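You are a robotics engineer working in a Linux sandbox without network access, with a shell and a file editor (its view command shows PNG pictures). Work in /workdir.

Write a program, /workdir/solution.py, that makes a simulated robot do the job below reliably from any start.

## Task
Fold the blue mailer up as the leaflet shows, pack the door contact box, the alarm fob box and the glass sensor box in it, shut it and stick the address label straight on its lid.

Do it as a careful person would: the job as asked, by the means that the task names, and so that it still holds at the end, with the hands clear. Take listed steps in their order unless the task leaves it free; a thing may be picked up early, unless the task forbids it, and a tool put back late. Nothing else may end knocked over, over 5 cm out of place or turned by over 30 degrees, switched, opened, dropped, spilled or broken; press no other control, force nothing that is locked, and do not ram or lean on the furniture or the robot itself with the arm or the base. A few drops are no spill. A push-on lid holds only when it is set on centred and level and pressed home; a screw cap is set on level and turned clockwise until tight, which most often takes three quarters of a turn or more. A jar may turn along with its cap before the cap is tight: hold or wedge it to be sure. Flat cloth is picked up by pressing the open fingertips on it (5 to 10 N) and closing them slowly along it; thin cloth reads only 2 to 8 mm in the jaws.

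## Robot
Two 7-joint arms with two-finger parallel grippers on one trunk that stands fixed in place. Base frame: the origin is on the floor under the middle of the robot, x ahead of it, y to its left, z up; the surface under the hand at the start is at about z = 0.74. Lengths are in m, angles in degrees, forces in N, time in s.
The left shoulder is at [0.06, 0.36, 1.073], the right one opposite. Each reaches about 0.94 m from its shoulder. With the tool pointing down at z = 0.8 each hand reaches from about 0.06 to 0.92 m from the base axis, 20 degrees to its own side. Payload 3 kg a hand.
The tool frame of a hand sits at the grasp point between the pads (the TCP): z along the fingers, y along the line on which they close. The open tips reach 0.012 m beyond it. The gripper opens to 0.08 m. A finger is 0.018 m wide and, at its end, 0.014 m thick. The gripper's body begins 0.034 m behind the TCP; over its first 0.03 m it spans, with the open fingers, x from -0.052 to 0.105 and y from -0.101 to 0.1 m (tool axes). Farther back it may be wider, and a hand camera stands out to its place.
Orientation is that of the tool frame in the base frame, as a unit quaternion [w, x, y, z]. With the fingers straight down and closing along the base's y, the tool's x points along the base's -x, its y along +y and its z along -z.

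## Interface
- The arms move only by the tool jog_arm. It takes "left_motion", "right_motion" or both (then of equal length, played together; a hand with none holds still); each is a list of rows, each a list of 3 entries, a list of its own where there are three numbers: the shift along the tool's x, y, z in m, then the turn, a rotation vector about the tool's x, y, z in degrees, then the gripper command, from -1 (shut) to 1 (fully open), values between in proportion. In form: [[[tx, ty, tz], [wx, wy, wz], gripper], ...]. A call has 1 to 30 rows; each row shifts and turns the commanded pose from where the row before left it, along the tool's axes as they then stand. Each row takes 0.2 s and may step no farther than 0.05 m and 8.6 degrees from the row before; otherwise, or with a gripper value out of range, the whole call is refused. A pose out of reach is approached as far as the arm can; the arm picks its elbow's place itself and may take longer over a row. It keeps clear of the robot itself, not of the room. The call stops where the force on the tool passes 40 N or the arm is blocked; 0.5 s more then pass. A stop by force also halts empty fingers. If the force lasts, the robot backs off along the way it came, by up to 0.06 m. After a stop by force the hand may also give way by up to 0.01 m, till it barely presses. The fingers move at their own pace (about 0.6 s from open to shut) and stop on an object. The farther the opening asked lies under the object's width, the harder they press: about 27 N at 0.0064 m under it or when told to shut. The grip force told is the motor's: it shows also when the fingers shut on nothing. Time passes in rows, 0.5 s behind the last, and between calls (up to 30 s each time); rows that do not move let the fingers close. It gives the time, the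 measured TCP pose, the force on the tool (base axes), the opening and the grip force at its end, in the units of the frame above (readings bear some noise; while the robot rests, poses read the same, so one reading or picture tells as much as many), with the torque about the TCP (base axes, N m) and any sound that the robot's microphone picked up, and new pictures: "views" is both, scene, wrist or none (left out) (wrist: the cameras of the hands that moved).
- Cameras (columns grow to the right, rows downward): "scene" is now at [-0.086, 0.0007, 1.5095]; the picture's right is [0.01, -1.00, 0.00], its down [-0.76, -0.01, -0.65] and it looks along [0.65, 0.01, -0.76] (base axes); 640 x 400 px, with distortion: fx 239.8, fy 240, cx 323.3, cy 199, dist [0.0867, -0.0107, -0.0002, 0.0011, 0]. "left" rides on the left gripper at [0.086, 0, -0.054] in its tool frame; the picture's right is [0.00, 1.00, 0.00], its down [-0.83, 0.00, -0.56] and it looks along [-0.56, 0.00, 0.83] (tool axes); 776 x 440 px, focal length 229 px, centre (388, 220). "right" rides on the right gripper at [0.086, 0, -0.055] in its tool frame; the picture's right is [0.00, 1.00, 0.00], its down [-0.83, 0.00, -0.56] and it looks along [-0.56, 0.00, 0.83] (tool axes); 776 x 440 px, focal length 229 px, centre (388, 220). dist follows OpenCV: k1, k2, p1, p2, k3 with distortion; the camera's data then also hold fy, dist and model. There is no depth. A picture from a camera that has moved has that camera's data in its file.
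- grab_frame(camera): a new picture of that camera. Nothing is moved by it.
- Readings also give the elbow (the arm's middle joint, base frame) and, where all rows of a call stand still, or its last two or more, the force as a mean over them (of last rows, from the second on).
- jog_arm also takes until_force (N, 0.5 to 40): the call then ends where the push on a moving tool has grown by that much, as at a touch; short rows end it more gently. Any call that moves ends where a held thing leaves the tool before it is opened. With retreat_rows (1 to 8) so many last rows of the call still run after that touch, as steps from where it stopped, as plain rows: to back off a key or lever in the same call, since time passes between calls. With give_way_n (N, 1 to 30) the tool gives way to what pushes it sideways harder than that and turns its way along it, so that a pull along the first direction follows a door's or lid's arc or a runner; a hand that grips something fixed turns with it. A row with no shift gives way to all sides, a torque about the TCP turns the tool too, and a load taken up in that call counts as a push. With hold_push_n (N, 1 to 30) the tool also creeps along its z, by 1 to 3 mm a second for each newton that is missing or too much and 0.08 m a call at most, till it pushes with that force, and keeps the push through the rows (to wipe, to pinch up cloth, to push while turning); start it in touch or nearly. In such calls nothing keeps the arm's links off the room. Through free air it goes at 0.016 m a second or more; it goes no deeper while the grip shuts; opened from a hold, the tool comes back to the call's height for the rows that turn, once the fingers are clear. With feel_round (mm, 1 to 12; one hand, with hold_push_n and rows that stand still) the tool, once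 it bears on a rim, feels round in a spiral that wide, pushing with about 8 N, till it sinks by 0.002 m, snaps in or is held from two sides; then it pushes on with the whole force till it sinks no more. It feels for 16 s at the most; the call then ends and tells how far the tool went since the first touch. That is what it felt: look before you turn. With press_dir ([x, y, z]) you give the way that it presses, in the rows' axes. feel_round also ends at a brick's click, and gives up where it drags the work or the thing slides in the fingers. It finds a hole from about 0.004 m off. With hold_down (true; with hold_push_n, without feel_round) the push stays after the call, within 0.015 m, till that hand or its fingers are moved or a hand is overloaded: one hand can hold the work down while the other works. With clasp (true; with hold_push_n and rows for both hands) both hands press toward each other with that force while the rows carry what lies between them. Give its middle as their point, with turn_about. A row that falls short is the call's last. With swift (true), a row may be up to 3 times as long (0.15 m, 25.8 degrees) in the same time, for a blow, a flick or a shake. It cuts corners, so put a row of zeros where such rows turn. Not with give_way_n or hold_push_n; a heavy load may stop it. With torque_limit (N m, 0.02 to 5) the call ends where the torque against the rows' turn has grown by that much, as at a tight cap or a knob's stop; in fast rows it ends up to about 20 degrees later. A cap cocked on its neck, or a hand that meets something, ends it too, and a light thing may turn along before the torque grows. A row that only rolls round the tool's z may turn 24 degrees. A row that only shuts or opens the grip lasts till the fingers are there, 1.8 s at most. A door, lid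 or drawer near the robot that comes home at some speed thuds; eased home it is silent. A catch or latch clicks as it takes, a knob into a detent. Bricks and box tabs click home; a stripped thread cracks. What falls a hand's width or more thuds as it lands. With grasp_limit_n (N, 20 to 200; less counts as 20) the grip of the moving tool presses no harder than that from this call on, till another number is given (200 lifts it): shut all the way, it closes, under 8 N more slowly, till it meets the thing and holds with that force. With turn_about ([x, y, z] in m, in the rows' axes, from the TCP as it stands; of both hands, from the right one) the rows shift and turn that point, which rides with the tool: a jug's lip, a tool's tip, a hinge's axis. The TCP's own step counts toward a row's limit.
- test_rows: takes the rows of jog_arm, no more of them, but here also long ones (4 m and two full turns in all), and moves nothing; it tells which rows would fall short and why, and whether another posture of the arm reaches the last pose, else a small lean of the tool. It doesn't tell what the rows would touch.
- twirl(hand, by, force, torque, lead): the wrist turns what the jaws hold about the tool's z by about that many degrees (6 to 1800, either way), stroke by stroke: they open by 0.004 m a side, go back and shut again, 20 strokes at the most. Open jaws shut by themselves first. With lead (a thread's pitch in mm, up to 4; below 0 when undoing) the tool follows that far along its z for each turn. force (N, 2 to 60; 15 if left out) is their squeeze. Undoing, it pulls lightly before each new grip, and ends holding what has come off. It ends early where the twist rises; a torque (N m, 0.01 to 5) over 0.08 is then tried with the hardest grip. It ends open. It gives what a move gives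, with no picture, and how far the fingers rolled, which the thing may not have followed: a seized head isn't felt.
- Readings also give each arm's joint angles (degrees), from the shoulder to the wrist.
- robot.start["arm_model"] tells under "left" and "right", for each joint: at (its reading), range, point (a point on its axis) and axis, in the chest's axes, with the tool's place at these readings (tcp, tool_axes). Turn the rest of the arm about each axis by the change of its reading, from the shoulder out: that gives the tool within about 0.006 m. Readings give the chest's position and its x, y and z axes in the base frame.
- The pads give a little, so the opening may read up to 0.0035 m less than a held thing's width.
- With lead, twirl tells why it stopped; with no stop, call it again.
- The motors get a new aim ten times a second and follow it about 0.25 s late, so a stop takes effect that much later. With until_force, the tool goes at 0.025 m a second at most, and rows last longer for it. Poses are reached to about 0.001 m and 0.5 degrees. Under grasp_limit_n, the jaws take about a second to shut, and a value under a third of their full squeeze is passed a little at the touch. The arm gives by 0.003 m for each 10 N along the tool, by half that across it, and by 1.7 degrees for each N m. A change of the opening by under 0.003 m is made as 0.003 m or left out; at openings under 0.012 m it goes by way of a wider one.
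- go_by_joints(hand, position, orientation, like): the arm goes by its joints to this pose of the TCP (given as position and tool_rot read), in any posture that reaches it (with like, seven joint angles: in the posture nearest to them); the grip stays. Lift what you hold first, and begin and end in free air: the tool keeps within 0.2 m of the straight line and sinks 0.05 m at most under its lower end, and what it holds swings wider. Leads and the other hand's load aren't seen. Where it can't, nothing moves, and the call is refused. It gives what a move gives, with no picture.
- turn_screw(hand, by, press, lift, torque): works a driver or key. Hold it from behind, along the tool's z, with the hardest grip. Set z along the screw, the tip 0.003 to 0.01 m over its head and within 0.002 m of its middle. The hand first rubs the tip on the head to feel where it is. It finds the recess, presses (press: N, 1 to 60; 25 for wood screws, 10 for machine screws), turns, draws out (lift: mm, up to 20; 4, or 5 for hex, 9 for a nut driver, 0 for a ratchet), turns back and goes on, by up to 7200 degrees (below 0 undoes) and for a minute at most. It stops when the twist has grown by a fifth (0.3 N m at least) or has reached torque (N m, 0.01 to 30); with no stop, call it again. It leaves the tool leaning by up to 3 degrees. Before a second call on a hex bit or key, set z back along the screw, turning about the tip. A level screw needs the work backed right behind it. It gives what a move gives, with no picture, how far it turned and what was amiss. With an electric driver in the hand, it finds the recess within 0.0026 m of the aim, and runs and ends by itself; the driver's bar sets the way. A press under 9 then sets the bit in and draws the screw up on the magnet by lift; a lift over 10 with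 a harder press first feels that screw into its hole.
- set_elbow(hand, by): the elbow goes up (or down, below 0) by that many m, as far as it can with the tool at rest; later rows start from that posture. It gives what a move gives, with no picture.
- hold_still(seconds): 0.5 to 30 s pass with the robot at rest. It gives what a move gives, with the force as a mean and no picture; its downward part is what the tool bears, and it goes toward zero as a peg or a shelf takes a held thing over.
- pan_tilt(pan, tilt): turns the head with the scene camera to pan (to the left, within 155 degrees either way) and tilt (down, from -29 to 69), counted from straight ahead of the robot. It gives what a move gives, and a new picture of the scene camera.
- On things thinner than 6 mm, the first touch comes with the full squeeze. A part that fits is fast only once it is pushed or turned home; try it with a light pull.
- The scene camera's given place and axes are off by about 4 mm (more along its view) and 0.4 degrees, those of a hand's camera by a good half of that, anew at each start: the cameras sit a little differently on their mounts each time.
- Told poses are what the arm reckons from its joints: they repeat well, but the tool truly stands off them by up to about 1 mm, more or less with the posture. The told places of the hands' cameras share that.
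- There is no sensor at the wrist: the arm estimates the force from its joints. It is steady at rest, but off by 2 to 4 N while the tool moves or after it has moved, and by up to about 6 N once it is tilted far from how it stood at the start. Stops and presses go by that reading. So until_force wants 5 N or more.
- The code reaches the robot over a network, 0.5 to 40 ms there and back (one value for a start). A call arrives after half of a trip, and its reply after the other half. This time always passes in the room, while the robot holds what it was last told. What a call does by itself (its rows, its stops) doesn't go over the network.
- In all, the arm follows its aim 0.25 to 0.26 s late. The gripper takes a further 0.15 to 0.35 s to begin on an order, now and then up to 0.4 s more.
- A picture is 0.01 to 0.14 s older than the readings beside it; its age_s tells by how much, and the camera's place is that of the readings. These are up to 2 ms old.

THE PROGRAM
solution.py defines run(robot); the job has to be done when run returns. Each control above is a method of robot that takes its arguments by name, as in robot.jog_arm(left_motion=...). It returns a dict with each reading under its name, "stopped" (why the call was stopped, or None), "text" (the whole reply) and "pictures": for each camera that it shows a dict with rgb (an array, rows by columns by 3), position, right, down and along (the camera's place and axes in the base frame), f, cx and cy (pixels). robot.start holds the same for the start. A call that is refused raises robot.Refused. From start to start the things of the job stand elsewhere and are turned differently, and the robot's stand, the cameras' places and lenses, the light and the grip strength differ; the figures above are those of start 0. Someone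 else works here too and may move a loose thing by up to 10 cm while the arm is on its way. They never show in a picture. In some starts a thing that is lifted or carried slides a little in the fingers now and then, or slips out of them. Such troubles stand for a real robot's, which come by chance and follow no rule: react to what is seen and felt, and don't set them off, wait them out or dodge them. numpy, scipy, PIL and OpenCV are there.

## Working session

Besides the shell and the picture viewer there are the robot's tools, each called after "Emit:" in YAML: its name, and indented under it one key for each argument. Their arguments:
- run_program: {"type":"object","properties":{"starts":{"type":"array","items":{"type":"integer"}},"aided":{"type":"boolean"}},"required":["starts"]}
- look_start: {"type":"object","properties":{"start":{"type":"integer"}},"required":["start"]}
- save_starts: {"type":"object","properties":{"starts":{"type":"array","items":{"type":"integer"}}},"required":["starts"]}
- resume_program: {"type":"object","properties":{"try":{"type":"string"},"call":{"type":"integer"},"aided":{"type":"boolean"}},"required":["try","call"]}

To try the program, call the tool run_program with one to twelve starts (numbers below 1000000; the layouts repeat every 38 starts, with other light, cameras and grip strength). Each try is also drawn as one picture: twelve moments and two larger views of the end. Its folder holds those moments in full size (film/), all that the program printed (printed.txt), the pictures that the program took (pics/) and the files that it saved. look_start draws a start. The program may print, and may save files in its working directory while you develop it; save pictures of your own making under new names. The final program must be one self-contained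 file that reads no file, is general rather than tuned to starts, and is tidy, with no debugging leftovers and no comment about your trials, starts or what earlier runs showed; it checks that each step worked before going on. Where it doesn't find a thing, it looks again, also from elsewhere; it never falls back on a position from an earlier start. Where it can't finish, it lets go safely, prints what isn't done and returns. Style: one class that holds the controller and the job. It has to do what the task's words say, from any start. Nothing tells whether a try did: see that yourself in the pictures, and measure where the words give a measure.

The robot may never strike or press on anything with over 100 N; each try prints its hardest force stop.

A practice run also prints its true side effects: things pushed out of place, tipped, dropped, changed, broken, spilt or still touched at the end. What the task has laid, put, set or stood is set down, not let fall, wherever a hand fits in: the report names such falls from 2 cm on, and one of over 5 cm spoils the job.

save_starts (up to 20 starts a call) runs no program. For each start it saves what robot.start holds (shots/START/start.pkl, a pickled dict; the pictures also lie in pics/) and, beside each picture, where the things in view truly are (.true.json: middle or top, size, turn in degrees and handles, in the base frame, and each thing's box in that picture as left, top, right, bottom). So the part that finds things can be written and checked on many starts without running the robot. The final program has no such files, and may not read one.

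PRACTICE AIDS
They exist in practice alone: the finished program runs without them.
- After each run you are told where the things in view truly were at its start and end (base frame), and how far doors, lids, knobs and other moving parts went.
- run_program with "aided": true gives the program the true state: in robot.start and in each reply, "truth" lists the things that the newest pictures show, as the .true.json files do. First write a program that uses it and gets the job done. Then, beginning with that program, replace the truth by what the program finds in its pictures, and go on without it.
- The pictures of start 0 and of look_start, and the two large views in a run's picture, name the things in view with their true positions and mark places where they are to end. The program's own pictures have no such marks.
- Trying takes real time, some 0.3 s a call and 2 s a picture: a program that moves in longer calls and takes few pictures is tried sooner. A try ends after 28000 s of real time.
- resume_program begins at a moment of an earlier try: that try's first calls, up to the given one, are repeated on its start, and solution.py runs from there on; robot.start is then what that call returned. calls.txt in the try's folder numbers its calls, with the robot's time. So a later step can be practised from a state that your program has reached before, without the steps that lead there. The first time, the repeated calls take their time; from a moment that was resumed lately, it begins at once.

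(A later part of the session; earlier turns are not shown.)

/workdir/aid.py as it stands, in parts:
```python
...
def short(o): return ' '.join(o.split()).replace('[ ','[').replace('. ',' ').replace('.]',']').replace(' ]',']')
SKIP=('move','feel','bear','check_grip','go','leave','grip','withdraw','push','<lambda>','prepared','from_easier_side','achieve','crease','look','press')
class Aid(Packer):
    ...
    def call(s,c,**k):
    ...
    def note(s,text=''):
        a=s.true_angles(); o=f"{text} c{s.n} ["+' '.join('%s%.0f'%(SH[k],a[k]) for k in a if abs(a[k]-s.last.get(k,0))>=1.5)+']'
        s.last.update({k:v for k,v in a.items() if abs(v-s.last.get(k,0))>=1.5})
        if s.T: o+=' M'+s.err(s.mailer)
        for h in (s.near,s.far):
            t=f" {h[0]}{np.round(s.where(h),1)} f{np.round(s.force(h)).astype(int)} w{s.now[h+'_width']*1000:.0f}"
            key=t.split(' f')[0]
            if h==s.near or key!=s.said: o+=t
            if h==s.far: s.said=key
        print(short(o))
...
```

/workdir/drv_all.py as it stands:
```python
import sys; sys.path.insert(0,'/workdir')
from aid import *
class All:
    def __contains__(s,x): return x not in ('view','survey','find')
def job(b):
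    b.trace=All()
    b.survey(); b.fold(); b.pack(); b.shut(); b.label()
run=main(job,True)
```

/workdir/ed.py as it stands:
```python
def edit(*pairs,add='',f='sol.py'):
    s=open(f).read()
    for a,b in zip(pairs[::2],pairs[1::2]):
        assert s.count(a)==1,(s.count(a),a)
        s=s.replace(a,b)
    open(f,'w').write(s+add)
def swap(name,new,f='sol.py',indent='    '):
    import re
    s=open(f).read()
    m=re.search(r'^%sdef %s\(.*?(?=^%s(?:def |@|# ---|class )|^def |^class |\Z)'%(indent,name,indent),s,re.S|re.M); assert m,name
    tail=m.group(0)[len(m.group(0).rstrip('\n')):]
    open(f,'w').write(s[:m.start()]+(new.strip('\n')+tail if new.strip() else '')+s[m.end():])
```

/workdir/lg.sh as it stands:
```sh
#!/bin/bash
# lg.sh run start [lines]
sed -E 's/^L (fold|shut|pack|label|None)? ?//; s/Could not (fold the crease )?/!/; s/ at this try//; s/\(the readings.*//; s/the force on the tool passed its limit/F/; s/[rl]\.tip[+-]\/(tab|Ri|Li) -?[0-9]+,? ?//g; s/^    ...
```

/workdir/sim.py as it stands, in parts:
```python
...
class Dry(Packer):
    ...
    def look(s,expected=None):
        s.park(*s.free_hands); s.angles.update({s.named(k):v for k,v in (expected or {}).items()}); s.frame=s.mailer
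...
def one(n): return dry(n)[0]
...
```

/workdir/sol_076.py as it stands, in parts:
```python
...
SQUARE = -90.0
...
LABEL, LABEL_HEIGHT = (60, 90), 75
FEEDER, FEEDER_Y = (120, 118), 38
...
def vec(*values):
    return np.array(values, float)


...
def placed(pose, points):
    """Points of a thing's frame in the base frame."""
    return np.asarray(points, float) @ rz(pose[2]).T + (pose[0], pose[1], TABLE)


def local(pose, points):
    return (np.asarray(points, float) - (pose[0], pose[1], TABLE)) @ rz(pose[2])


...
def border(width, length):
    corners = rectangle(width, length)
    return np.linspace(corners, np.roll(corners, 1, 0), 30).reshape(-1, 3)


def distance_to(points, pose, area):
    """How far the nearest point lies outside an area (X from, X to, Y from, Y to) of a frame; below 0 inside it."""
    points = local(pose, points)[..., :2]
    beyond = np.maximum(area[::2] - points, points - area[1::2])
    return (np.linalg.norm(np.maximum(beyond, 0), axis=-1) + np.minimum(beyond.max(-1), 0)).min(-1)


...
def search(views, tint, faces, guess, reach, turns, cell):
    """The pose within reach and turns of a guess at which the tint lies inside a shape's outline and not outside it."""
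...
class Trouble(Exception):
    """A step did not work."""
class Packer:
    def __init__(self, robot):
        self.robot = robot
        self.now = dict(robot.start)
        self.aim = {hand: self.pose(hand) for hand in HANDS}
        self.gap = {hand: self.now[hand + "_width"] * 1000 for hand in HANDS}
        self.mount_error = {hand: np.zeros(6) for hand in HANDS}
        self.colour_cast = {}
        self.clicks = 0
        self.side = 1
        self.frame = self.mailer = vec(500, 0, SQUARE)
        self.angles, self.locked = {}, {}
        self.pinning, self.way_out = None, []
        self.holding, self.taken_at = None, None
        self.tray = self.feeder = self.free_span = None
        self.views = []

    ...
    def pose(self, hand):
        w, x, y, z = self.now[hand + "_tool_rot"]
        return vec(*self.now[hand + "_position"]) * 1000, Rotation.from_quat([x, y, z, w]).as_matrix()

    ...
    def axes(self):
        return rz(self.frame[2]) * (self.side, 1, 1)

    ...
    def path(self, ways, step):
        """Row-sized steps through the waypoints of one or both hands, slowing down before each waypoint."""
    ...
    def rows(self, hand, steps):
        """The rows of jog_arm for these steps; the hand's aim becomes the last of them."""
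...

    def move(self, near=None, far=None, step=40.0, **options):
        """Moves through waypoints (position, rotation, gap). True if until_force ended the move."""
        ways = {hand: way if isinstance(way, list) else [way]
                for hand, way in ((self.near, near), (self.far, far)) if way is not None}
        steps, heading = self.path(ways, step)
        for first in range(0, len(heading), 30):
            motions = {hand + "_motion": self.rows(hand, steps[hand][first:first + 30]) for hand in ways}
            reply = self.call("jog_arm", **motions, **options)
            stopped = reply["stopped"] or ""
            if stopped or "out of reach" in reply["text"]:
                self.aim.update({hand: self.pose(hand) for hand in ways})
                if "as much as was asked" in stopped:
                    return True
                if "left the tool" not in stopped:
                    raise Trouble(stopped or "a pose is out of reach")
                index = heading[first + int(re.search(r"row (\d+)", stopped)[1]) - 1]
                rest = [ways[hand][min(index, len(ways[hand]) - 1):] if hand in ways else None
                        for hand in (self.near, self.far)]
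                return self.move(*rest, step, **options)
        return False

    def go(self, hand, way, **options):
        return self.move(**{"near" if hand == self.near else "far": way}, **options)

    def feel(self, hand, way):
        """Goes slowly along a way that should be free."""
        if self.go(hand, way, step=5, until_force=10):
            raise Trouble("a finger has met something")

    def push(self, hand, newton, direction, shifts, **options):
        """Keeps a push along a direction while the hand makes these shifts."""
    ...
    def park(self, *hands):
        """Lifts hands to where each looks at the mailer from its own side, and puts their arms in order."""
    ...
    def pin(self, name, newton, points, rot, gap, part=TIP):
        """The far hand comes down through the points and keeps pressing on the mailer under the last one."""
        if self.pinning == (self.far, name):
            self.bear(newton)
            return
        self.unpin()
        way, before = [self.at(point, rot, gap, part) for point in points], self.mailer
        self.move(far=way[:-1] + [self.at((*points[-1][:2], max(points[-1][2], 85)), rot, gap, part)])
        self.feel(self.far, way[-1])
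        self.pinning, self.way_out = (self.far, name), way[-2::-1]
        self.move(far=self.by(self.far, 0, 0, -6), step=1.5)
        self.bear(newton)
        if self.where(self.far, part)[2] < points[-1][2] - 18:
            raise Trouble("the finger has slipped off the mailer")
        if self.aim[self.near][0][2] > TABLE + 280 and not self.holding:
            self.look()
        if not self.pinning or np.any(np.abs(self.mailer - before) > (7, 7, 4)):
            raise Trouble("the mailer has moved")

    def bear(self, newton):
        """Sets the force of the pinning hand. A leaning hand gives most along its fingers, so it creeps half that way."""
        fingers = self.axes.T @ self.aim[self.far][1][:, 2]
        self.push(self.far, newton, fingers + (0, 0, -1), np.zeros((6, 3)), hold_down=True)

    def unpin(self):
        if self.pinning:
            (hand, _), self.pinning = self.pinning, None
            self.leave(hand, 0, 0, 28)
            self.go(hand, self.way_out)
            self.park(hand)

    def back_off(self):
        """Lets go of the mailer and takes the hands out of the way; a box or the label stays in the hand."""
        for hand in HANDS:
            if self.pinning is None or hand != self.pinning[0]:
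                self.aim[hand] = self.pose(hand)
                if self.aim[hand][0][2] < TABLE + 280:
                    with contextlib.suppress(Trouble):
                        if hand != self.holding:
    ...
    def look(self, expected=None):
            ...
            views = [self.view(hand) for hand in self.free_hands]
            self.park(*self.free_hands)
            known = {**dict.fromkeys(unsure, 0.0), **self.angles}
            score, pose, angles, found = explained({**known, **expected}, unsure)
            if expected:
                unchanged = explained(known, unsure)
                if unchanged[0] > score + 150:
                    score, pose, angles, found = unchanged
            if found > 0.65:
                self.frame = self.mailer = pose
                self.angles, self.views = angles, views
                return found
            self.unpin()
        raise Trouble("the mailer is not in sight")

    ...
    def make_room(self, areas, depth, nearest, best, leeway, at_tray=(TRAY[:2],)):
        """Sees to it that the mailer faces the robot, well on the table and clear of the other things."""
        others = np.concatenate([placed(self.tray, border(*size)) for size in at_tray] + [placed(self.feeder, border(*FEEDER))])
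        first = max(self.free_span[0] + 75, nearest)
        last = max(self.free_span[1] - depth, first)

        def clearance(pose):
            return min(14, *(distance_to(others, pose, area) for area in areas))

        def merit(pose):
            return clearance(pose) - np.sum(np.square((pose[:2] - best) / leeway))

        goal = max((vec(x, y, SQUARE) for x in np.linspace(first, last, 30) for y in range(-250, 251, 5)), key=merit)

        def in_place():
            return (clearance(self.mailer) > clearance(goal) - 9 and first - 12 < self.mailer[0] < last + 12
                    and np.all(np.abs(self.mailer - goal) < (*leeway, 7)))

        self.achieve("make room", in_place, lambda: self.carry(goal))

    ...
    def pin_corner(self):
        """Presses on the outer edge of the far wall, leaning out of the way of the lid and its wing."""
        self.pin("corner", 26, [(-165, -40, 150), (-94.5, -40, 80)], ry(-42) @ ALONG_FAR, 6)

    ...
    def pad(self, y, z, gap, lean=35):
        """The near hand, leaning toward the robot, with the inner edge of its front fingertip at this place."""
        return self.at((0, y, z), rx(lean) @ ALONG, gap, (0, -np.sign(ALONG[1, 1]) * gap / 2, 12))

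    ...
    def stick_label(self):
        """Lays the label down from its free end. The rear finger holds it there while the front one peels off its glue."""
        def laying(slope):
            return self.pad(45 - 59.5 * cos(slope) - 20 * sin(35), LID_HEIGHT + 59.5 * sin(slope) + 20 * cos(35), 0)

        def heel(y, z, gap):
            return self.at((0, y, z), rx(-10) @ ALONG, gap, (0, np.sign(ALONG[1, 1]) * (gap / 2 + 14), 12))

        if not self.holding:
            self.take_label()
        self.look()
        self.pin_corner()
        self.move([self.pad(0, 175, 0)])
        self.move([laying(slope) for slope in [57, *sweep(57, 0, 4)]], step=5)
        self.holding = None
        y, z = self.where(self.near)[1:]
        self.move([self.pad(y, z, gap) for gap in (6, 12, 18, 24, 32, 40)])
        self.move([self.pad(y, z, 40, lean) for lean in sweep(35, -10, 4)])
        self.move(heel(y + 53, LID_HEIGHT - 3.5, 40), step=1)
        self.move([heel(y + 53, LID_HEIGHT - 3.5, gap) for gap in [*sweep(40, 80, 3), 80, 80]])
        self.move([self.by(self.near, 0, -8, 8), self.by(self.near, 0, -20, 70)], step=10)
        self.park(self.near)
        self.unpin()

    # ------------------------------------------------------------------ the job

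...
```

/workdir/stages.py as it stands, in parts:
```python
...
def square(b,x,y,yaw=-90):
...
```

View /workdir/v.png

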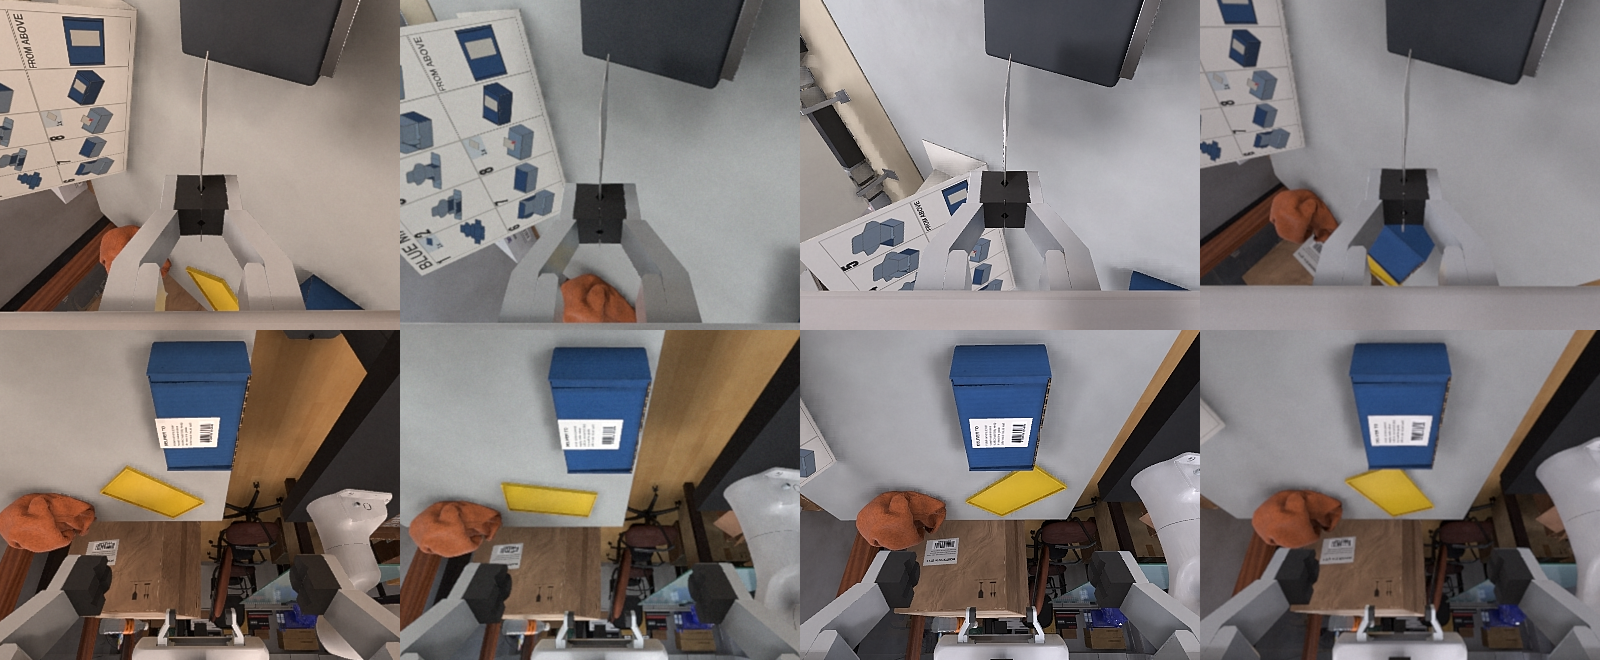

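```bash
cd /workdir && f(){ ./lg.sh 079 $1 2000 | grep -B$3 -A$4 "^!$2" | grep -v '^park\|^   ~' | cut -c1-140; echo; }; f 1076 outer+ 5 1; f 1086 flap 4 1; f 1088 back 5 1 | head -8;  f 1088 stick 3 1; f 1090 outer- 4 1; f 1088 'pack the door' 4 1; grep -h 'took\|stopped' runs/079_start1088/calls.txt | head -3
```

```text
roll_side:980 c219 [Ro-0 Rt6 Ri88] M[-1.8 0.3 -0.4] r[185.7 -0.1 18] f[3 1 2] w0
roll_side:981 c220 [Ro57 Rf87 Rt10 Ri86] M[-1.8 0.3 -0.4] r[132.2 -0.8 73.7] f[2 -1 3] w0
roll_side:982 c221 [] M[-1.8 0.3 -0.4] r[131.7 -0.2 73.4] f[1 -2 3] w0 l[-81.1 -23.9 78.4] f[-1 0 12] w33
roll_side:983 c222 [Ro90 Rb90 Rf90 Ri117] M[-0.8 0.3 -0.4] r[74.7 0.2 46.6] f[0 2 2] w43 l[-81.2 -24.1 78.6] f[-1 1 10] w33
roll_side:983 c223 [Ri134] M[2.2 -0.9 -0.4] r[77.1 -0 43.1] f[1 1 -1] w31 l[-81.6 -23.5 79.5] f[0 1 0] w33
!outer+: stopped in row 3 (left hand): F at 40 N 
at c223 [] M[2.2 -0.9 -0.4] r[77.1 -0 43.1] f[1 1 -1] w31

bend_flap:1141 c387 [] M[-0.2 1.3 0.5] l[39.5 122.5 204.3] f[-2 0 -1] w62 r[-90.2 -41.2 74.9] f[-6 -4 25] w6
bend_flap:1142 c388 [] M[0.8 1.3 0.5] l[39.4 122.4 203.9] f[-1 1 -1] w3
bend_flap:1145 c389 [T110 L-69] M[0.8 1.3 0.5] l[39.2 147.8 135.9] f[1 2 4] w3 r[-89.9 -40.8 74.9] f[-5 -4 26] w6
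bend_flap:1147 c391 [T106 L-65] M[0.8 1.3 0.5] l[39.5 146.1 142.4] f[0 1 2] w3 r[-89.9 -40.9 75] f[1 -1 2] w6
!flap: stopped in row 4 (right hand): F at 40 N 
at c391 [] M[0.8 1.3 0.5] l[39.5 146.1 142.4] f[0 1 2] w3

pin:566 c59 [] M[-1.1 -1.3 -0.1] l[101.5 207.6 35] f[0 0 2] w3 r[-18.7 5.2 85.6] f[-2 0 1] w0
pin:567 c60 [] M[-1.1 -1.3 -0.1] l[101.4 207.7 35] f[0 1 2] w3 r[-19.1 4.7 14.5] f[-2 0 0] w0
pin:569 c61 [] M[-1.1 -1.3 -0.1] l[101.5 207.6 35] f[0 1 2] w3 r[-18.9 4.6 8.2] f[-1 -1 1] w0
pin:570 c62 [] M[-1.1 -1.3 -0.1] l[101.5 207.6 35] f[0 0 2] w3 r[-19 3.2 5.4] f[-1 0 3] w10
!back: stopped in row 3 (right hand): F at 40 N 
at c62 [] M[-1.1 -1.3 -0.1] l[101.5 207.6 35] f[0 0 2] w3
--
pin:566 c84 [] M[0 -1.1 -0.4] l[101.9 206.5 35.6] f[-1 -1 2] w3 r[-20.3 5.3 86.4] f[-1 -1 0] w0
stick_label:1262 c517 [] M[1.6 -1 -0.6] r[-0.5 -0.6 176] f[0 0 0] w0 l[-94.5 -39.5 72.7] f[-5 -5 24] w5
stick_label:1263 c518 [] M[0.6 -1 -0.6] r[-0.9 -26.3 88.4] f[2 -1 1] w0 l[-94.5 -39.4 72.7] f[-5 -5 24] w5
stick_label:1266 c519 [] M[0.6 -1 -0.6] r[-0.8 -24.3 89.9] f[0 0 2] w18 l[-94.7 -39.3 73.4] f[-1 -2 4] w5
!stick the label on: stopped in row 3 (left hand): F at 40 N 
at c519 [] M[0.6 -1 -0.6] r[-0.8 -24.3 89.9] f[0 0 2] w18

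latch:1004 c168 [Li90 Lt61] M[1.2 0.7 -0.2] l[79.7 0.1 30.4] f[3 -7 26] w33
latch:1004 c169 [Li88 Lt64] M[1.2 0.7 -0.2] l[79.7 0.3 30.1] f[2 -6 28] w33 r[-225 -11.5 5.3] f[1 1 10] w51
latch:1004 c170 [Li86 Lt66] M[1.2 0.7 -0.2] l[79.8 0.4 30] f[1 -6 30] w33 r[-225 -11.5 5.2] f[0 0 13] w51
latch:1004 c171 [Lf90 B81 Ri0 Li98 Lb89] M[-3.8 0.6 -0.2] l[80.1 1.2 30.2] f[0 -1 0] w24 r[-224.9 -10.9 5.5] f[0 0 3] w51
!outer-: stopped in row 3 (left hand): F at 41 N 
at c171 [] M[-3.8 0.6 -0.2] l[80.1 1.2 30.2] f[0 -1 0] w24

pick:1077 c355 [] M[1.3 0.7 0.4] l[0 -5.8 12.9] f[-1 0 2] w56
pick:1078 c356 [] M[1.3 0.7 0.4] l[0 -5.8 12.9] f[-1 0 2] w35 r[-583.4 -248.9 299] f[-1 0 -1] w78
pick:1081 c357 [] M[1.3 0.7 0.4] l[-0.2 -6.9 98.1] f[-2 -2 0] w29 r[-583.5 -249.1 299] f[-1 0 0] w78
pick:1081 c358 [] M[1.3 0.7 0.4] l[-0.1 -5.7 109.7] f[-1 -1 -2] w0 r[-583.4 -248.8 298.9] f[-1 0 0] w78
!pack the door contact box: the door contact box is not in the hand
at c358 [] M[1.3 0.7 0.4] l[-0.1 -5.7 109.7] f[-1 -1 -2] w0
```

```bash
cd /workdir && python3 - <<'EOF'
from ed import *
swap('move','''
    def move(self, near=None, far=None, step=40.0, **options):
        """Moves through waypoints (position, rotation, gap). True if until_force ended the move."""
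        ways = {hand: way if isinstance(way, list) else [way]
                for hand, way in ((self.near, near), (self.far, far)) if way is not None}
        steps, heading = self.path(ways, step)
        for first in range(0, len(heading), 30):
            motions = {hand + "_motion": self.rows(hand, steps[hand][first:first + 30]) for hand in ways}
            reply = self.call("jog_arm", **motions, **options)
            stopped = reply["stopped"] or ""
            if stopped or "out of reach" in reply["text"]:
                self.aim.update({hand: self.pose(hand) for hand in ways})
                if "as much as was asked" in stopped:
                    return True
                if far is None and self.is_jolt(stopped):
                    self.bear(self.pressure)
                elif "left the tool" not in stopped:
                    raise Trouble(stopped or "a pose is out of reach")
                row = first + int(re.search(r"row (\\d+)", stopped)[1]) - 1
                self.gap.update({hand: steps[hand][row][2] for hand in ways})
                rest = [ways[hand][min(heading[row], len(ways[hand]) - 1):] if hand in ways else None
                        for hand in (self.near, self.far)]
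                return self.move(*rest, step, **options)
        return False
''')
swap('feel','''
    def feel(self, hand, way):
        """Goes slowly along a way that should be free. One stop may be the noise of the force reading."""
        if all(self.go(hand, way, step=5, until_force=10) for _ in range(2)):
            raise Trouble("a finger has met something")
''')
swap('bear','''
    def bear(self, newton):
        """Sets the force of the pinning hand. A leaning hand gives most along its fingers, so it creeps half that way."""
        self.pressure, self.aim[self.far] = newton, self.pose(self.far)
        fingers = self.axes.T @ self.aim[self.far][1][:, 2]
        try:
            self.push(self.far, newton, fingers + (0, 0, -1), np.zeros((6, 3)), hold_down=True)
        except Trouble as trouble:
            if not self.is_jolt(str(trouble)):
                raise
            self.bear(newton)

    def is_jolt(self, stopped):
        """Whether a stop came from the pinning hand and is rare enough to be answered by pressing again."""
        if self.pinning is None or self.pinning[0] != self.far or f"({self.far} hand): the force" not in stopped:
            return False
        self.jolts += 1
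        return self.jolts <= 2
''')
edit('''        self.pinning, self.way_out = None, []
''','''        self.pinning, self.way_out, self.pressure, self.jolts = None, [], 0, 0
''','''        """The far hand comes down through the points and keeps pressing on the mailer under the last one."""
''','''        """The far hand comes down through the points and keeps pressing on the mailer under the last one."""
        self.jolts = 0
''',
'''        others = np.concatenate([placed(self.tray, border(*size)) for size in at_tray]
                                + [placed(self.feeder, border(*FEEDER)), placed(self.feeder, border(*LABEL) - (0, FEEDER_Y, 0))])
''','''        tray = placed(self.tray, np.concatenate([border(*size) for size in at_tray]))
        feeder = placed(self.feeder, np.concatenate([border(*FEEDER), border(*LABEL) - (0, FEEDER_Y, 0)]))
''',
'''        def clearance(pose):
            return min(14, *(distance_to(others, pose, area) for area in areas))

        def merit(pose):
            return clearance(pose) - np.sum(np.square((pose[:2] - best) / leeway))

        goal = max((vec(x, y, SQUARE) for x in np.linspace(first, last, 30) for y in range(-250, 251, 5)), key=merit)

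        def in_place():
            return (clearance(self.mailer) > clearance(goal) - 9 and first''','''        def lacking(pose):
            return vec(*[14 - min(14, *(distance_to(points, pose, area) for area in areas)) for points in (tray, feeder)])

        def cost(pose):
            """The low tray bears a nudge better than the label does."""
            return max(lacking(pose) * (1, 3)) + np.sum(np.square((pose[:2] - best) / leeway))

        goal = min((vec(x, y, SQUARE) for x in np.linspace(first, last, 30) for y in range(-250, 251, 3)), key=cost)

        def in_place():
            return (np.all(lacking(self.mailer) < lacking(goal) + (9, 6)) and first''',
'if found > 0.65:','if found > 0.58:',
'''        self.look()
        self.pin_corner()
        self.move([self.pad(0, 175, 0)])''','''        self.look()
        self.move(self.pad(0, 175, 0))''',
'''        self.park(self.near)
        self.unpin()

    # ------------------------------------------------------------------ the job''','''        self.park(self.near)

    # ------------------------------------------------------------------ the job''')
edit('''        for h in (s.near,s.far):
            t=f" {h[0]}{np.round''','''        if 'label' in text and 'address label' in s.T: t=s.T['address label']; o+=f" A{local(s.frame,vec(*t['centre'])*1000).round()}{t['tilt']}"
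        for h in (s.near,s.far):
            t=f" {h[0]}{np.round''',"SKIP=('move',","SKIP=('is_jolt','<genexpr>','move',",f='aid.py')
EOF
grep -h -o 'stopped in row [0-9]* ([a-z]* hand): the force.\{20\}' runs/079_*/log.txt | head -2; grep -n "def bear" -A4 sol_076.py | head; cp drv_all.py solution.py; timeout 400 python3 sim.py 20 12 8 | tail -12 | cut -c1-220
```

```text
stopped in row 3 (left hand): the force on the tool passed 
stopped in row 4 (right hand): the force on the tool passed 
575:    def bear(self, newton):
576-        """Sets the force of the pinning hand. A leaning hand gives most along its fingers, so it creeps half that way."""
577-        fingers = self.axes.T @ self.aim[self.far][1][:, 2]
578-        self.push(self.far, newton, fingers + (0, 0, -1), np.zeros((6, 3)), hold_down=True)
579-
20 [535  30 -110] [460 41] [466 167] [466 80] [466 167] 939s | raise_front+ arms 1_43:870; raise_back- feeder 9_r:502; fold_earb- feeder 9_r:566; fold_earb- tray -20_l:962; fold_earf- feeder 9_r:566; uprightf- feeder 9_r
12 [468 -73 -90] [448 -34] [465 80] [465 41] [465 80] 939s | raise_front- arms 1_34:870; fold_earb+ arms 16_53:962; fold_earf+ arms 23_53:962; stick_label+ mr -121_@5:555
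8 [431  38 -111] [413 17] [469 26] [465 143] 933s | raise_front+ arms 2_43:870; fold_earb+ arms 15_53:964; fold_earf+ arms 25_53:962
```

Emit:
run_program:
  starts: [1046,1123,1126,1128,1110,1133,1116,1059,1043,1114,1124,1113]
  aided: true

```text
start 1046: the program ran to its end; ended at 489 s after 183 calls; force stops 3, the hardest at 46 N; side effects: none; picture: runs/082_start1046/film.png
truly, at the start (base frame, m): blue mailer middle [0.535, 0.03, 0.741], turned -110.0 degrees; door contact box middle [0.527, 0.359, 0.753], turned 14.0 degrees; blue mailer inside top [0.539, 0.029, 0.743], turned -110.0 degrees; alarm fob box middle [0.504, 0.434, 0.752], turned 17.0 degrees; glass sensor box middle [0.481, 0.508, 0.753], turned 20.0 degrees; address label middle [0.562, -0.26, 0.815], turned -107.0 degrees; blue mailer right outer wall middle [0.492, -0.091, 0.741], turned to -0.0 degrees (shut 90.0, open 0.0); yellow pick tray middle [0.504, 0.434, 0.746], turned 17.0 degrees; blue mailer right back ear middle [0.584, -0.111, 0.741], turned to 0.0 degrees (shut 90.0, open 0.0); blue mailer back wall middle [0.625, -0.002, 0.741], turned to -0.0 degrees (shut 90.0, open 0.0); blue mailer right wall top middle [0.479, -0.128, 0.741], turned to 0.0 degrees (shut 90.0, open 0.0); blue mailer right front ear middle [0.408, -0.048, 0.741], turned to -0.0 degrees (shut 90.0, open 0.0); blue mailer front wall middle [0.447, 0.062, 0.741], turned to 0.0 degrees (shut 90.0, open 0.0); blue mailer right inner wall middle [0.466, -0.164, 0.741], turned to 0.0 degrees (shut 90.0, open 0.0); blue mailer right lid wing middle [0.675, -0.135, 0.741], turned to 0.0 degrees (shut 90.0, open 0.0); blue mailer left front ear middle [0.487, 0.171, 0.741],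 turned to -0.0 degrees (shut 90.0, open 0.0)
truly, at the end (base frame, m): blue mailer middle [0.466, 0.038, 0.742], turned -90.0 degrees; door contact box middle [0.529, 0.374, 0.753], turned 13.0 degrees; blue mailer inside top [0.47, 0.038, 0.743], turned -90.0 degrees; alarm fob box middle [0.507, 0.448, 0.752], turned 16.0 degrees; glass sensor box middle [0.486, 0.524, 0.753], turned 19.0 degrees; address label middle [0.562, -0.26, 0.815], turned -107.0 degrees; blue mailer right lid wing middle [0.565, -0.07, 0.862], turned to 0.2 degrees (shut 90.0, open 0.0); blue mailer left lid wing middle [0.567, 0.147, 0.861], turned to -4.1 degrees (shut 90.0, open 0.0); blue mailer tuck flap middle [0.608, 0.039, 0.94], turned to 0.1 degrees (shut 90.0, open 0.0); blue mailer lid middle [0.565, 0.039, 0.862], turned to -17.6 degrees (shut 90.0, open 0.0); blue mailer left back ear middle [0.505, 0.13, 0.78], turned to 86.7 degrees (shut 90.0, open 0.0); blue mailer left front ear middle [0.429, 0.128, 0.778], turned to 90.8 degrees (shut 90.0, open 0.0); blue mailer right front ear middle [0.398, -0.077, 0.775], turned to -11.9 degrees (shut 90.0, open 0.0); blue mailer right back ear middle [0.535, -0.077, 0.774], turned to -8.1 degrees (shut 90.0, open 0.0); blue mailer left wall top middle [0.465, 0.206, 0.742], turned to -0.0 degrees (shut 90.0, open 0.0); blue mailer right wall top middle [0.466, -0.129, 0.742], turned to -0.0 degrees (shut 90.0, open 0.0)
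truly, parts that move: blue mailer right outer wall turns from 90 (shut) to 0 (open) degrees: -0 at the start, -2.4 to 0.8 on the way, 0 at the end; blue mailer right back ear turns from 90 (shut) to 0 (open) degrees: 0 at the start, -23 to 0.2 on the way, -8.1 at the end; blue mailer back wall turns from 90 (shut) to 0 (open) degrees: -0 at the start, -0 to 84.3 on the way, 79.2 at the end; blue mailer right wall top turns from 90 (shut) to 0 (open) degrees: 0 at the start, -0.2 to 0.7 on the way, -0 at the end; blue mailer right front ear turns from 90 (shut) to 0 (open) degrees: -0 at the start, -27.9 to -0 on the way, -11.9 at the end; blue mailer front wall turns from 90 (shut) to 0 (open) degrees: 0 at the start, 0 to 147.2 on the way, 84.6 at the end; blue mailer right inner wall turns from 90 (shut) to 0 (open) degrees: 0 at the start, 0 to 1 on the way, 0 at the end; blue mailer right lid wing turns from 90 (shut) to 0 (open) degrees: 0 at the start, 0 to 0.2 on the way, 0.2 at the end

start 1123: the program ran to its end; ended at 1131 s after 466 calls; force stops 1, the hardest at 40 N; side effects: none; picture: runs/082_start1123/film.png
truly, at the start (base frame, m): blue mailer middle [0.37, -0.011, 0.741], turned -80.0 degrees; door contact box middle [0.486, 0.494, 0.753], turned 133.0 degrees; blue mailer inside top [0.374, -0.01, 0.743], turned -80.0 degrees; alarm fob box middle [0.432, 0.438, 0.752], turned 136.0 degrees; glass sensor box middle [0.379, 0.381, 0.753], turned 140.0 degrees; address label middle [0.465, -0.321, 0.815], turned -116.0 degrees; yellow pick tray middle [0.432, 0.438, 0.746], turned 136.0 degrees; blue mailer right outer wall middle [0.393, -0.138, 0.741], turned to -0.0 degrees (shut 90.0, open 0.0); blue mailer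 right back ear middle [0.483, -0.109, 0.741], turned to 0.0 degrees (shut 90.0, open 0.0); blue mailer back wall middle [0.463, 0.006, 0.741], turned to -0.0 degrees (shut 90.0, open 0.0); blue mailer right wall top middle [0.4, -0.176, 0.741], turned to 0.0 degrees (shut 90.0, open 0.0); blue mailer right front ear middle [0.299, -0.142, 0.741], turned to -0.0 degrees (shut 90.0, open 0.0); blue mailer front wall middle [0.277, -0.028, 0.741], turned to 0.0 degrees (shut 90.0, open 0.0); blue mailer right inner wall middle [0.407, -0.214, 0.741], turned to 0.0 degrees (shut 90.0, open 0.0); blue mailer right lid wing middle [0.574, -0.084, 0.741], turned to 0.0 degrees (shut 90.0, open 0.0); blue mailer lid middle [0.555, 0.023, 0.741], turned to -0.0 degrees (shut 90.0, open 0.0)
truly, at the end (base frame, m): address label middle [0.458, 0.136, 0.812], turned -93.0 degrees; blue mailer left wall top middle [0.465, 0.228, 0.812], turned to 93.7 degrees (shut 90.0, open 0.0); blue mailer right wall top middle [0.457, 0.048, 0.813], turned to 79.5 degrees (shut 90.0, open 0.0); blue mailer left lid wing middle [0.466, 0.22, 0.784], turned to 89.2 degrees (shut 90.0, open 0.0); blue mailer right lid wing middle [0.459, 0.056, 0.784], turned to 89.2 degrees (shut 90.0, open 0.0); blue mailer left outer wall middle [0.465, 0.231, 0.777], turned to 89.6 degrees (shut 90.0, open 0.0); blue mailer right outer wall middle [0.457, 0.045, 0.777], turned to 89.7 degrees (shut 90.0, open 0.0); blue mailer left inner wall middle [0.464, 0.224, 0.777], turned to 85.7 degrees (shut 90.0, open 0.0); blue mailer right inner wall middle [0.457, 0.052, 0.779], turned to 99.8 degrees (shut 90.0, open 0.0); blue mailer lid middle [0.461, 0.138, 0.81], turned to 91.5 degrees (shut 90.0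, open 0.0); blue mailer back wall middle [0.519, 0.135, 0.777], turned to 90.8 degrees (shut 90.0, open 0.0); blue mailer front wall middle [0.401, 0.141, 0.777], turned to 89.4 degrees (shut 90.0, open 0.0); yellow pick tray middle [0.438, 0.443, 0.746], turned 136.0 degrees; label feeder middle [0.499, -0.337, 0.777], turned -116.0 degrees
truly, parts that move: blue mailer right outer wall turns from 90 (shut) to 0 (open) degrees: -0 at the start, -2 to 90.4 on the way, 89.7 at the end; blue mailer right back ear turns from 90 (shut) to 0 (open) degrees: 0 at the start, -27.2 to 153.8 on the way, 89.5 at the end; blue mailer back wall turns from 90 (shut) to 0 (open) degrees: -0 at the start, -0 to 91.1 on the way, 90.8 at the end; blue mailer right wall top turns from 90 (shut) to 0 (open) degrees: 0 at the start, -0.2 to 90.6 on the way, 79.5 at the end; blue mailer right front ear turns from 90 (shut) to 0 (open) degrees: -0 at the start, -39.8 to 151.5 on the way, 89.5 at the end; blue mailer front wall turns from 90 (shut) to 0 (open) degrees: 0 at the start, 0 to 150.1 on the way, 89.4 at the end; blue mailer right inner wall turns from 90 (shut) to 0 (open) degrees: 0 at the start, 0 to 132.8 on the way, 99.8 at the end; blue mailer right lid wing turns from 90 (shut) to 0 (open) degrees: 0 at the start, 0 to 157.7 on the way, 89.2 at the end

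start 1126: the program ran to its end; ended at 1180 s after 489 calls; force stops 0; side effects: none; picture: runs/082_start1126/film.png
truly, at the start (base frame, m): blue mailer middle [0.391, 0.045, 0.741], turned -113.0 degrees; door contact box middle [0.44, 0.562, 0.753], turned -155.0 degrees; blue mailer inside top [0.395, 0.043, 0.743], turned -113.0 degrees; alarm fob box middle [0.477, 0.494, 0.752], turned -152.0 degrees; glass sensor box middle [0.514, 0.425, 0.753], turned -148.0 degrees; address label middle [0.465, -0.282, 0.815], turned -75.0 degrees; blue mailer back wall middle [0.478, 0.008, 0.741], turned to -0.0 degrees (shut 90.0, open 0.0); blue mailer left back ear middle [0.521, 0.116, 0.741], turned to 0.0 degrees (shut 90.0, open 0.0); blue mailer lid middle [0.564, -0.027, 0.741], turned to -0.0 degrees (shut 90.0, open 0.0); blue mailer left lid wing middle [0.606, 0.073, 0.741], turned to 0.0 degrees (shut 90.0, open 0.0); blue mailer right back ear middle [0.432, -0.099, 0.741], turned to 0.0 degrees (shut 90.0, open 0.0); blue mailer left outer wall middle [0.44, 0.164, 0.741], turned to -0.0 degrees (shut 90.0, open 0.0); blue mailer right lid wing middle [0.522, -0.128, 0.741], turned to 0.0 degrees (shut 90.0, open 0.0); blue mailer left wall top middle [0.455, 0.2, 0.741], turned to 0.0 degrees (shut 90.0, open 0.0); blue mailer right outer wall middle [0.341, -0.075, 0.741], turned to -0.0 degrees (shut 90.0, open 0.0); blue mailer tuck flap middle [0.646, -0.062, 0.741], turned to -0.0 degrees (shut 90.0, open 0.0)
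truly, at the end (base frame, m): address label middle [0.461, 0.186, 0.813], turned -92.0 degrees; blue mailer right wall top middle [0.459, 0.098, 0.813], turned to 79.1 degrees (shut 90.0, open 0.0); blue mailer left wall top middle [0.463, 0.278, 0.812], turned to 93.6 degrees (shut 90.0, open 0.0); blue mailer left lid wing middle [0.464, 0.27, 0.784], turned to 89.2 degrees (shut 90.0, open 0.0); blue mailer right lid wing middle [0.461, 0.105, 0.784], turned to 89.2 degrees (shut 90.0, open 0.0); blue mailer left outer wall middle [0.463, 0.281, 0.777], turned to 89.6 degrees (shut 90.0, open 0.0); blue mailer right outer wall middle [0.459, 0.094, 0.777], turned to 89.7 degrees (shut 90.0, open 0.0); blue mailer right inner wall middle [0.459, 0.101, 0.779], turned to 100.2 degrees (shut 90.0, open 0.0); blue mailer left inner wall middle [0.462, 0.274, 0.777], turned to 85.9 degrees (shut 90.0, open 0.0); blue mailer lid middle [0.461, 0.188, 0.81], turned to 91.5 degrees (shut 90.0, open 0.0); blue mailer back wall middle [0.519, 0.187, 0.777], turned to 90.8 degrees (shut 90.0, open 0.0); blue mailer front wall middle [0.401, 0.189, 0.777], turned to 89.4 degrees (shut 90.0, open 0.0); yellow pick tray middle [0.477, 0.495, 0.746], turned -152.0 degrees; label feeder middle [0.501, -0.272, 0.777], turned -75.0 degrees
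truly, parts that move: blue mailer back wall turns from 90 (shut) to 0 (open) degrees: -0 at the start, -0 to 91.1 on the way, 90.8 at the end; blue mailer left back ear turns from 90 (shut) to 0 (open) degrees: 0 at the start, -23.7 to 154.8 on the way, 89.5 at the end; blue mailer lid turns from 90 (shut) to 0 (open) degrees: -0 at the start, -67.7 to 91.5 on the way, 91.5 at the end; blue mailer left lid wing turns from 90 (shut) to 0 (open) degrees: 0 at the start, -26.4 to 159.4 on the way, 89.2 at the end; blue mailer right back ear turns from 90 (shut) to 0 (open) degrees: 0 at the start, -23.7 to 154.7 on the way, 89.5 at the end; blue mailer left outer wall turns from 90 (shut) to 0 (open) degrees: -0 at the start, -0.6 to 90.8 on the way, 89.6 at the end; blue mailer right lid wing turns from 90 (shut) to 0 (open) degrees: 0 at the start, 0 to 157.2 on the way, 89.2 at the end; blue mailer left wall top turns from 90 (shut) to 0 (open) degrees: 0 at the start, 0 to 94.5 on the way, 93.6 at the end

start 1128: the program ran to its end; ended at 1119 s after 446 calls; force stops 0; side effects: none; picture: runs/082_start1128/film.png
truly, at the start (base frame, m): blue mailer middle [0.452, 0.01, 0.741], turned -133.0 degrees; door contact box middle [0.549, 0.334, 0.753], turned 68.0 degrees; blue mailer inside top [0.454, 0.007, 0.743], turned -133.0 degrees; alarm fob box middle [0.475, 0.359, 0.752], turned 71.0 degrees; glass sensor box middle [0.401, 0.383, 0.753], turned 75.0 degrees; address label middle [0.515, -0.412, 0.815], turned -66.0 degrees; yellow pick tray middle [0.475, 0.359, 0.746], turned 71.0 degrees; blue mailer tuck flap middle [0.653, -0.179, 0.741], turned to -0.0 degrees (shut 90.0, open 0.0); blue mailer lid middle [0.588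, -0.118, 0.741], turned to -0.0 degrees (shut 90.0, open 0.0); blue mailer left lid wing middle [0.662, -0.039, 0.741], turned to 0.0 degrees (shut 90.0, open 0.0); blue mailer right lid wing middle [0.514, -0.197, 0.741], turned to 0.0 degrees (shut 90.0, open 0.0); mailer leaflet middle [0.915, -0.052, 0.873], turned -79.0 degrees; blue mailer back wall middle [0.521, -0.055, 0.741], turned to -0.0 degrees (shut 90.0, open 0.0); blue mailer left front ear middle [0.463, 0.159, 0.741], turned to -0.0 degrees (shut 90.0, open 0.0); label feeder middle [0.55, -0.397, 0.777], turned -66.0 degrees; blue mailer left back ear middle [0.599, 0.031, 0.741], turned to 0.0 degrees (shut 90.0, open 0.0)
truly, at the end (base frame, m): alarm fob box middle [0.475, 0.359, 0.752], turned 71.0 degrees; address label middle [0.447, 0.048, 0.812], turned -91.0 degrees; blue mailer left wall top middle [0.451, 0.139, 0.812], turned to 93.1 degrees (shut 90.0, open 0.0); blue mailer right wall top middle [0.45, -0.041, 0.813], turned to 79.6 degrees (shut 90.0, open 0.0); blue mailer left lid wing middle [0.452, 0.132, 0.784], turned to 89.2 degrees (shut 90.0, open 0.0); blue mailer right lid wing middle [0.451, -0.033, 0.784], turned to 89.2 degrees (shut 90.0, open 0.0); blue mailer left outer wall middle [0.451, 0.143, 0.777], turned to 89.6 degrees (shut 90.0, open 0.0); blue mailer left inner wall middle [0.451, 0.136, 0.777], turned to 86.3 degrees (shut 90.0, open 0.0); blue mailer right outer wall middle [0.449, -0.044, 0.777], turned to 89.7 degrees (shut 90.0, open 0.0); blue mailer right inner wall middle [0.45, -0.037, 0.779], turned to 99.7 degrees (shut 90.0, open 0.0); blue mailer lid middle [0.451, 0.049, 0.81], turned to 91.5 degrees (shut 90.0, open 0.0); blue mailer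 back wall middle [0.509, 0.049, 0.777], turned to 90.8 degrees (shut 90.0, open 0.0); blue mailer front wall middle [0.391, 0.05, 0.777], turned to 89.5 degrees (shut 90.0, open 0.0); yellow pick tray middle [0.475, 0.358, 0.746], turned 71.0 degrees; label feeder middle [0.55, -0.397, 0.777], turned -66.0 degrees
truly, parts that move: blue mailer tuck flap turns from 90 (shut) to 0 (open) degrees: -0 at the start, -0 to 122.1 on the way, 88.1 at the end; blue mailer lid turns from 90 (shut) to 0 (open) degrees: -0 at the start, -67.7 to 91.5 on the way, 91.5 at the end; blue mailer left lid wing turns from 90 (shut) to 0 (open) degrees: 0 at the start, -26.7 to 157.6 on the way, 89.2 at the end; blue mailer right lid wing turns from 90 (shut) to 0 (open) degrees: 0 at the start, 0 to 156.5 on the way, 89.2 at the end; blue mailer back wall turns from 90 (shut) to 0 (open) degrees: -0 at the start, -0 to 90.9 on the way, 90.8 at the end; blue mailer left front ear turns from 90 (shut) to 0 (open) degrees: -0 at the start, -27.9 to 163.4 on the way, 89.5 at the end; blue mailer left back ear turns from 90 (shut) to 0 (open) degrees: 0 at the start, -27.8 to 157.6 on the way, 89.5 at the end; blue mailer right back ear turns from 90 (shut) to 0 (open) degrees: 0 at the start, -27.8 to 156.8 on the way, 89.5 at the end

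start 1110: the program ran to its end; ended at 1157 s after 465 calls; force stops 1, the hardest at 40 N; side effects: none; picture: runs/082_start1110/film.png
truly, at the start (base frame, m): blue mailer middle [0.431, 0.038, 0.741], turned -111.0 degrees; door contact box middle [0.452, 0.527, 0.753], turned 178.0 degrees; blue mailer inside top [0.435, 0.037, 0.743], turned -111.0 degrees; alarm fob box middle [0.454, 0.449, 0.752], turned -179.0 degrees; glass sensor box middle [0.455, 0.371, 0.753], turned -176.0 degrees; address label middle [0.469, -0.342, 0.815], turned -61.0 degrees; blue mailer right back ear middle [0.476, -0.104, 0.741], turned to 0.0 degrees (shut 90.0, open 0.0); blue mailer back wall middle [0.519, 0.004, 0.741], turned to -0.0 degrees (shut 90.0, open 0.0); blue mailer right outer wall middle [0.385, -0.082, 0.741], turned to -0.0 degrees (shut 90.0, open 0.0); blue mailer right lid wing middle [0.567, -0.13, 0.741], turned to 0.0 degrees (shut 90.0, open 0.0); blue mailer right wall top middle [0.371, -0.118, 0.741], turned to 0.0 degrees (shut 90.0, open 0.0); blue mailer lid middle [0.606, -0.029, 0.741], turned to -0.0 degrees (shut 90.0, open 0.0); blue mailer right inner wall middle [0.357, -0.154, 0.741], turned to 0.0 degrees (shut 90.0, open 0.0); yellow pick tray middle [0.454, 0.449, 0.746], turned -179.0 degrees; blue mailer left inner wall middle [0.505, 0.231, 0.741], turned to 0.0 degrees (shut 90.0, open 0.0); blue mailer left front ear middle [0.386, 0.18, 0.741], turned to -0.0 degrees (shut 90.0, open 0.0)
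truly, at the end (base frame, m): address label middle [0.468, 0.162, 0.812], turned -92.0 degrees; blue mailer right wall top middle [0.463, 0.072, 0.813], turned to 79.6 degrees (shut 90.0, open 0.0); blue mailer left wall top middle [0.468, 0.252, 0.813], turned to 86.8 degrees (shut 90.0, open 0.0); blue mailer right lid wing middle [0.465, 0.08, 0.784], turned to 89.4 degrees (shut 90.0, open 0.0); blue mailer left lid wing middle [0.47, 0.244, 0.784], turned to 89.2 degrees (shut 90.0, open 0.0); blue mailer right outer wall middle [0.463, 0.068, 0.777], turned to 89.7 degrees (shut 90.0, open 0.0); blue mailer right inner wall middle [0.464, 0.075, 0.779], turned to 99.7 degrees (shut 90.0, open 0.0); blue mailer left outer wall middle [0.468, 0.255, 0.777], turned to 89.6 degrees (shut 90.0, open 0.0); blue mailer left inner wall middle [0.468, 0.248, 0.778], turned to 92.6 degrees (shut 90.0, open 0.0); blue mailer lid middle [0.466, 0.162, 0.81], turned to 91.4 degrees (shut 90.0, open 0.0); blue mailer back wall middle [0.524, 0.16, 0.777], turned to 90.9 degrees (shut 90.0, open 0.0); blue mailer front wall middle [0.407, 0.163, 0.777], turned to 89.4 degrees (shut 90.0, open 0.0); yellow pick tray middle [0.454, 0.446, 0.746], turned -179.0 degrees; label feeder middle [0.502, -0.324, 0.777], turned -61.0 degrees
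truly, parts that move: blue mailer right back ear turns from 90 (shut) to 0 (open) degrees: 0 at the start, -32.7 to 152.6 on the way, 89.5 at the end; blue mailer back wall turns from 90 (shut) to 0 (open) degrees: -0 at the start, -0 to 91.1 on the way, 90.9 at the end; blue mailer right outer wall turns from 90 (shut) to 0 (open) degrees: -0 at the start, -1.3 to 90.4 on the way, 89.7 at the end; blue mailer right lid wing turns from 90 (shut) to 0 (open) degrees: 0 at the start, 0 to 159.1 on the way, 89.4 at the end; blue mailer right wall top turns from 90 (shut) to 0 (open) degrees: 0 at the start, -1.6 to 91.1 on the way, 79.6 at the end; blue mailer lid turns from 90 (shut) to 0 (open) degrees: -0 at the start, -67.6 to 91.5 on the way, 91.4 at the end; blue mailer right inner wall turns from 90 (shut) to 0 (open) degrees: 0 at the start, 0 to 129 on the way, 99.7 at the end; blue mailer left inner wall turns from 90 (shut) to 0 (open) degrees: 0 at the start, 0 to 126.7 on the way, 92.6 at the end

start 1133: the program ran to its end; ended at 1123 s after 464 calls; force stops 1, the hardest at 40 N; side effects: none; picture: runs/082_start1133/film.png
truly, at the start (base frame, m): blue mailer middle [0.441, -0.11, 0.741], turned -74.0 degrees; door contact box middle [0.449, 0.238, 0.753], turned 19.0 degrees; blue mailer inside top [0.445, -0.108, 0.743], turned -74.0 degrees; alarm fob box middle [0.419, 0.311, 0.752], turned 22.0 degrees; glass sensor box middle [0.39, 0.383, 0.753], turned 25.0 degrees; address label middle [0.512, -0.457, 0.815], turned -125.0 degrees; yellow pick tray middle [0.419, 0.311, 0.746], turned 22.0 degrees; blue mailer right back ear middle [0.563, -0.196, 0.741], turned to 0.0 degrees (shut 90.0, open 0.0); blue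 mailer right lid wing middle [0.651, -0.162, 0.741], turned to 0.0 degrees (shut 90.0, open 0.0); blue mailer right inner wall middle [0.498, -0.308, 0.741], turned to 0.0 degrees (shut 90.0, open 0.0); blue mailer right wall top middle [0.488, -0.271, 0.741], turned to 0.0 degrees (shut 90.0, open 0.0); blue mailer right outer wall middle [0.477, -0.234, 0.741], turned to -0.0 degrees (shut 90.0, open 0.0); label feeder middle [0.543, -0.479, 0.777], turned -125.0 degrees; blue mailer back wall middle [0.532, -0.084, 0.741], turned to -0.0 degrees (shut 90.0, open 0.0); blue mailer left inner wall middle [0.385, 0.089, 0.741], turned to 0.0 degrees (shut 90.0, open 0.0); blue mailer lid middle [0.622, -0.058, 0.741], turned to -0.0 degrees (shut 90.0, open 0.0)
truly, at the end (base frame, m): address label middle [0.473, 0.027, 0.812], turned -91.0 degrees; blue mailer left wall top middle [0.476, 0.119, 0.813], turned to 83.0 degrees (shut 90.0, open 0.0); blue mailer right wall top middle [0.475, -0.061, 0.813], turned to 79.3 degrees (shut 90.0, open 0.0); blue mailer left lid wing middle [0.477, 0.111, 0.784], turned to 89.2 degrees (shut 90.0, open 0.0); blue mailer right lid wing middle [0.476, -0.054, 0.784], turned to 89.2 degrees (shut 90.0, open 0.0); blue mailer left outer wall middle [0.476, 0.122, 0.777], turned to 89.7 degrees (shut 90.0, open 0.0); blue mailer left inner wall middle [0.476, 0.115, 0.778], turned to 96.3 degrees (shut 90.0, open 0.0); blue mailer right outer wall middle [0.475, -0.065, 0.777], turned to 89.7 degrees (shut 90.0, open 0.0); blue mailer right inner wall middle [0.475, -0.058, 0.779], turned to 100.0 degrees (shut 90.0, open 0.0); blue mailer lid middle [0.476, 0.029, 0.81], turned to 91.5 degrees (shut 90.0, open 0.0); blue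 mailer front wall middle [0.416, 0.029, 0.777], turned to 89.4 degrees (shut 90.0, open 0.0); blue mailer back wall middle [0.534, 0.028, 0.777], turned to 90.8 degrees (shut 90.0, open 0.0); yellow pick tray middle [0.42, 0.311, 0.746], turned 22.0 degrees
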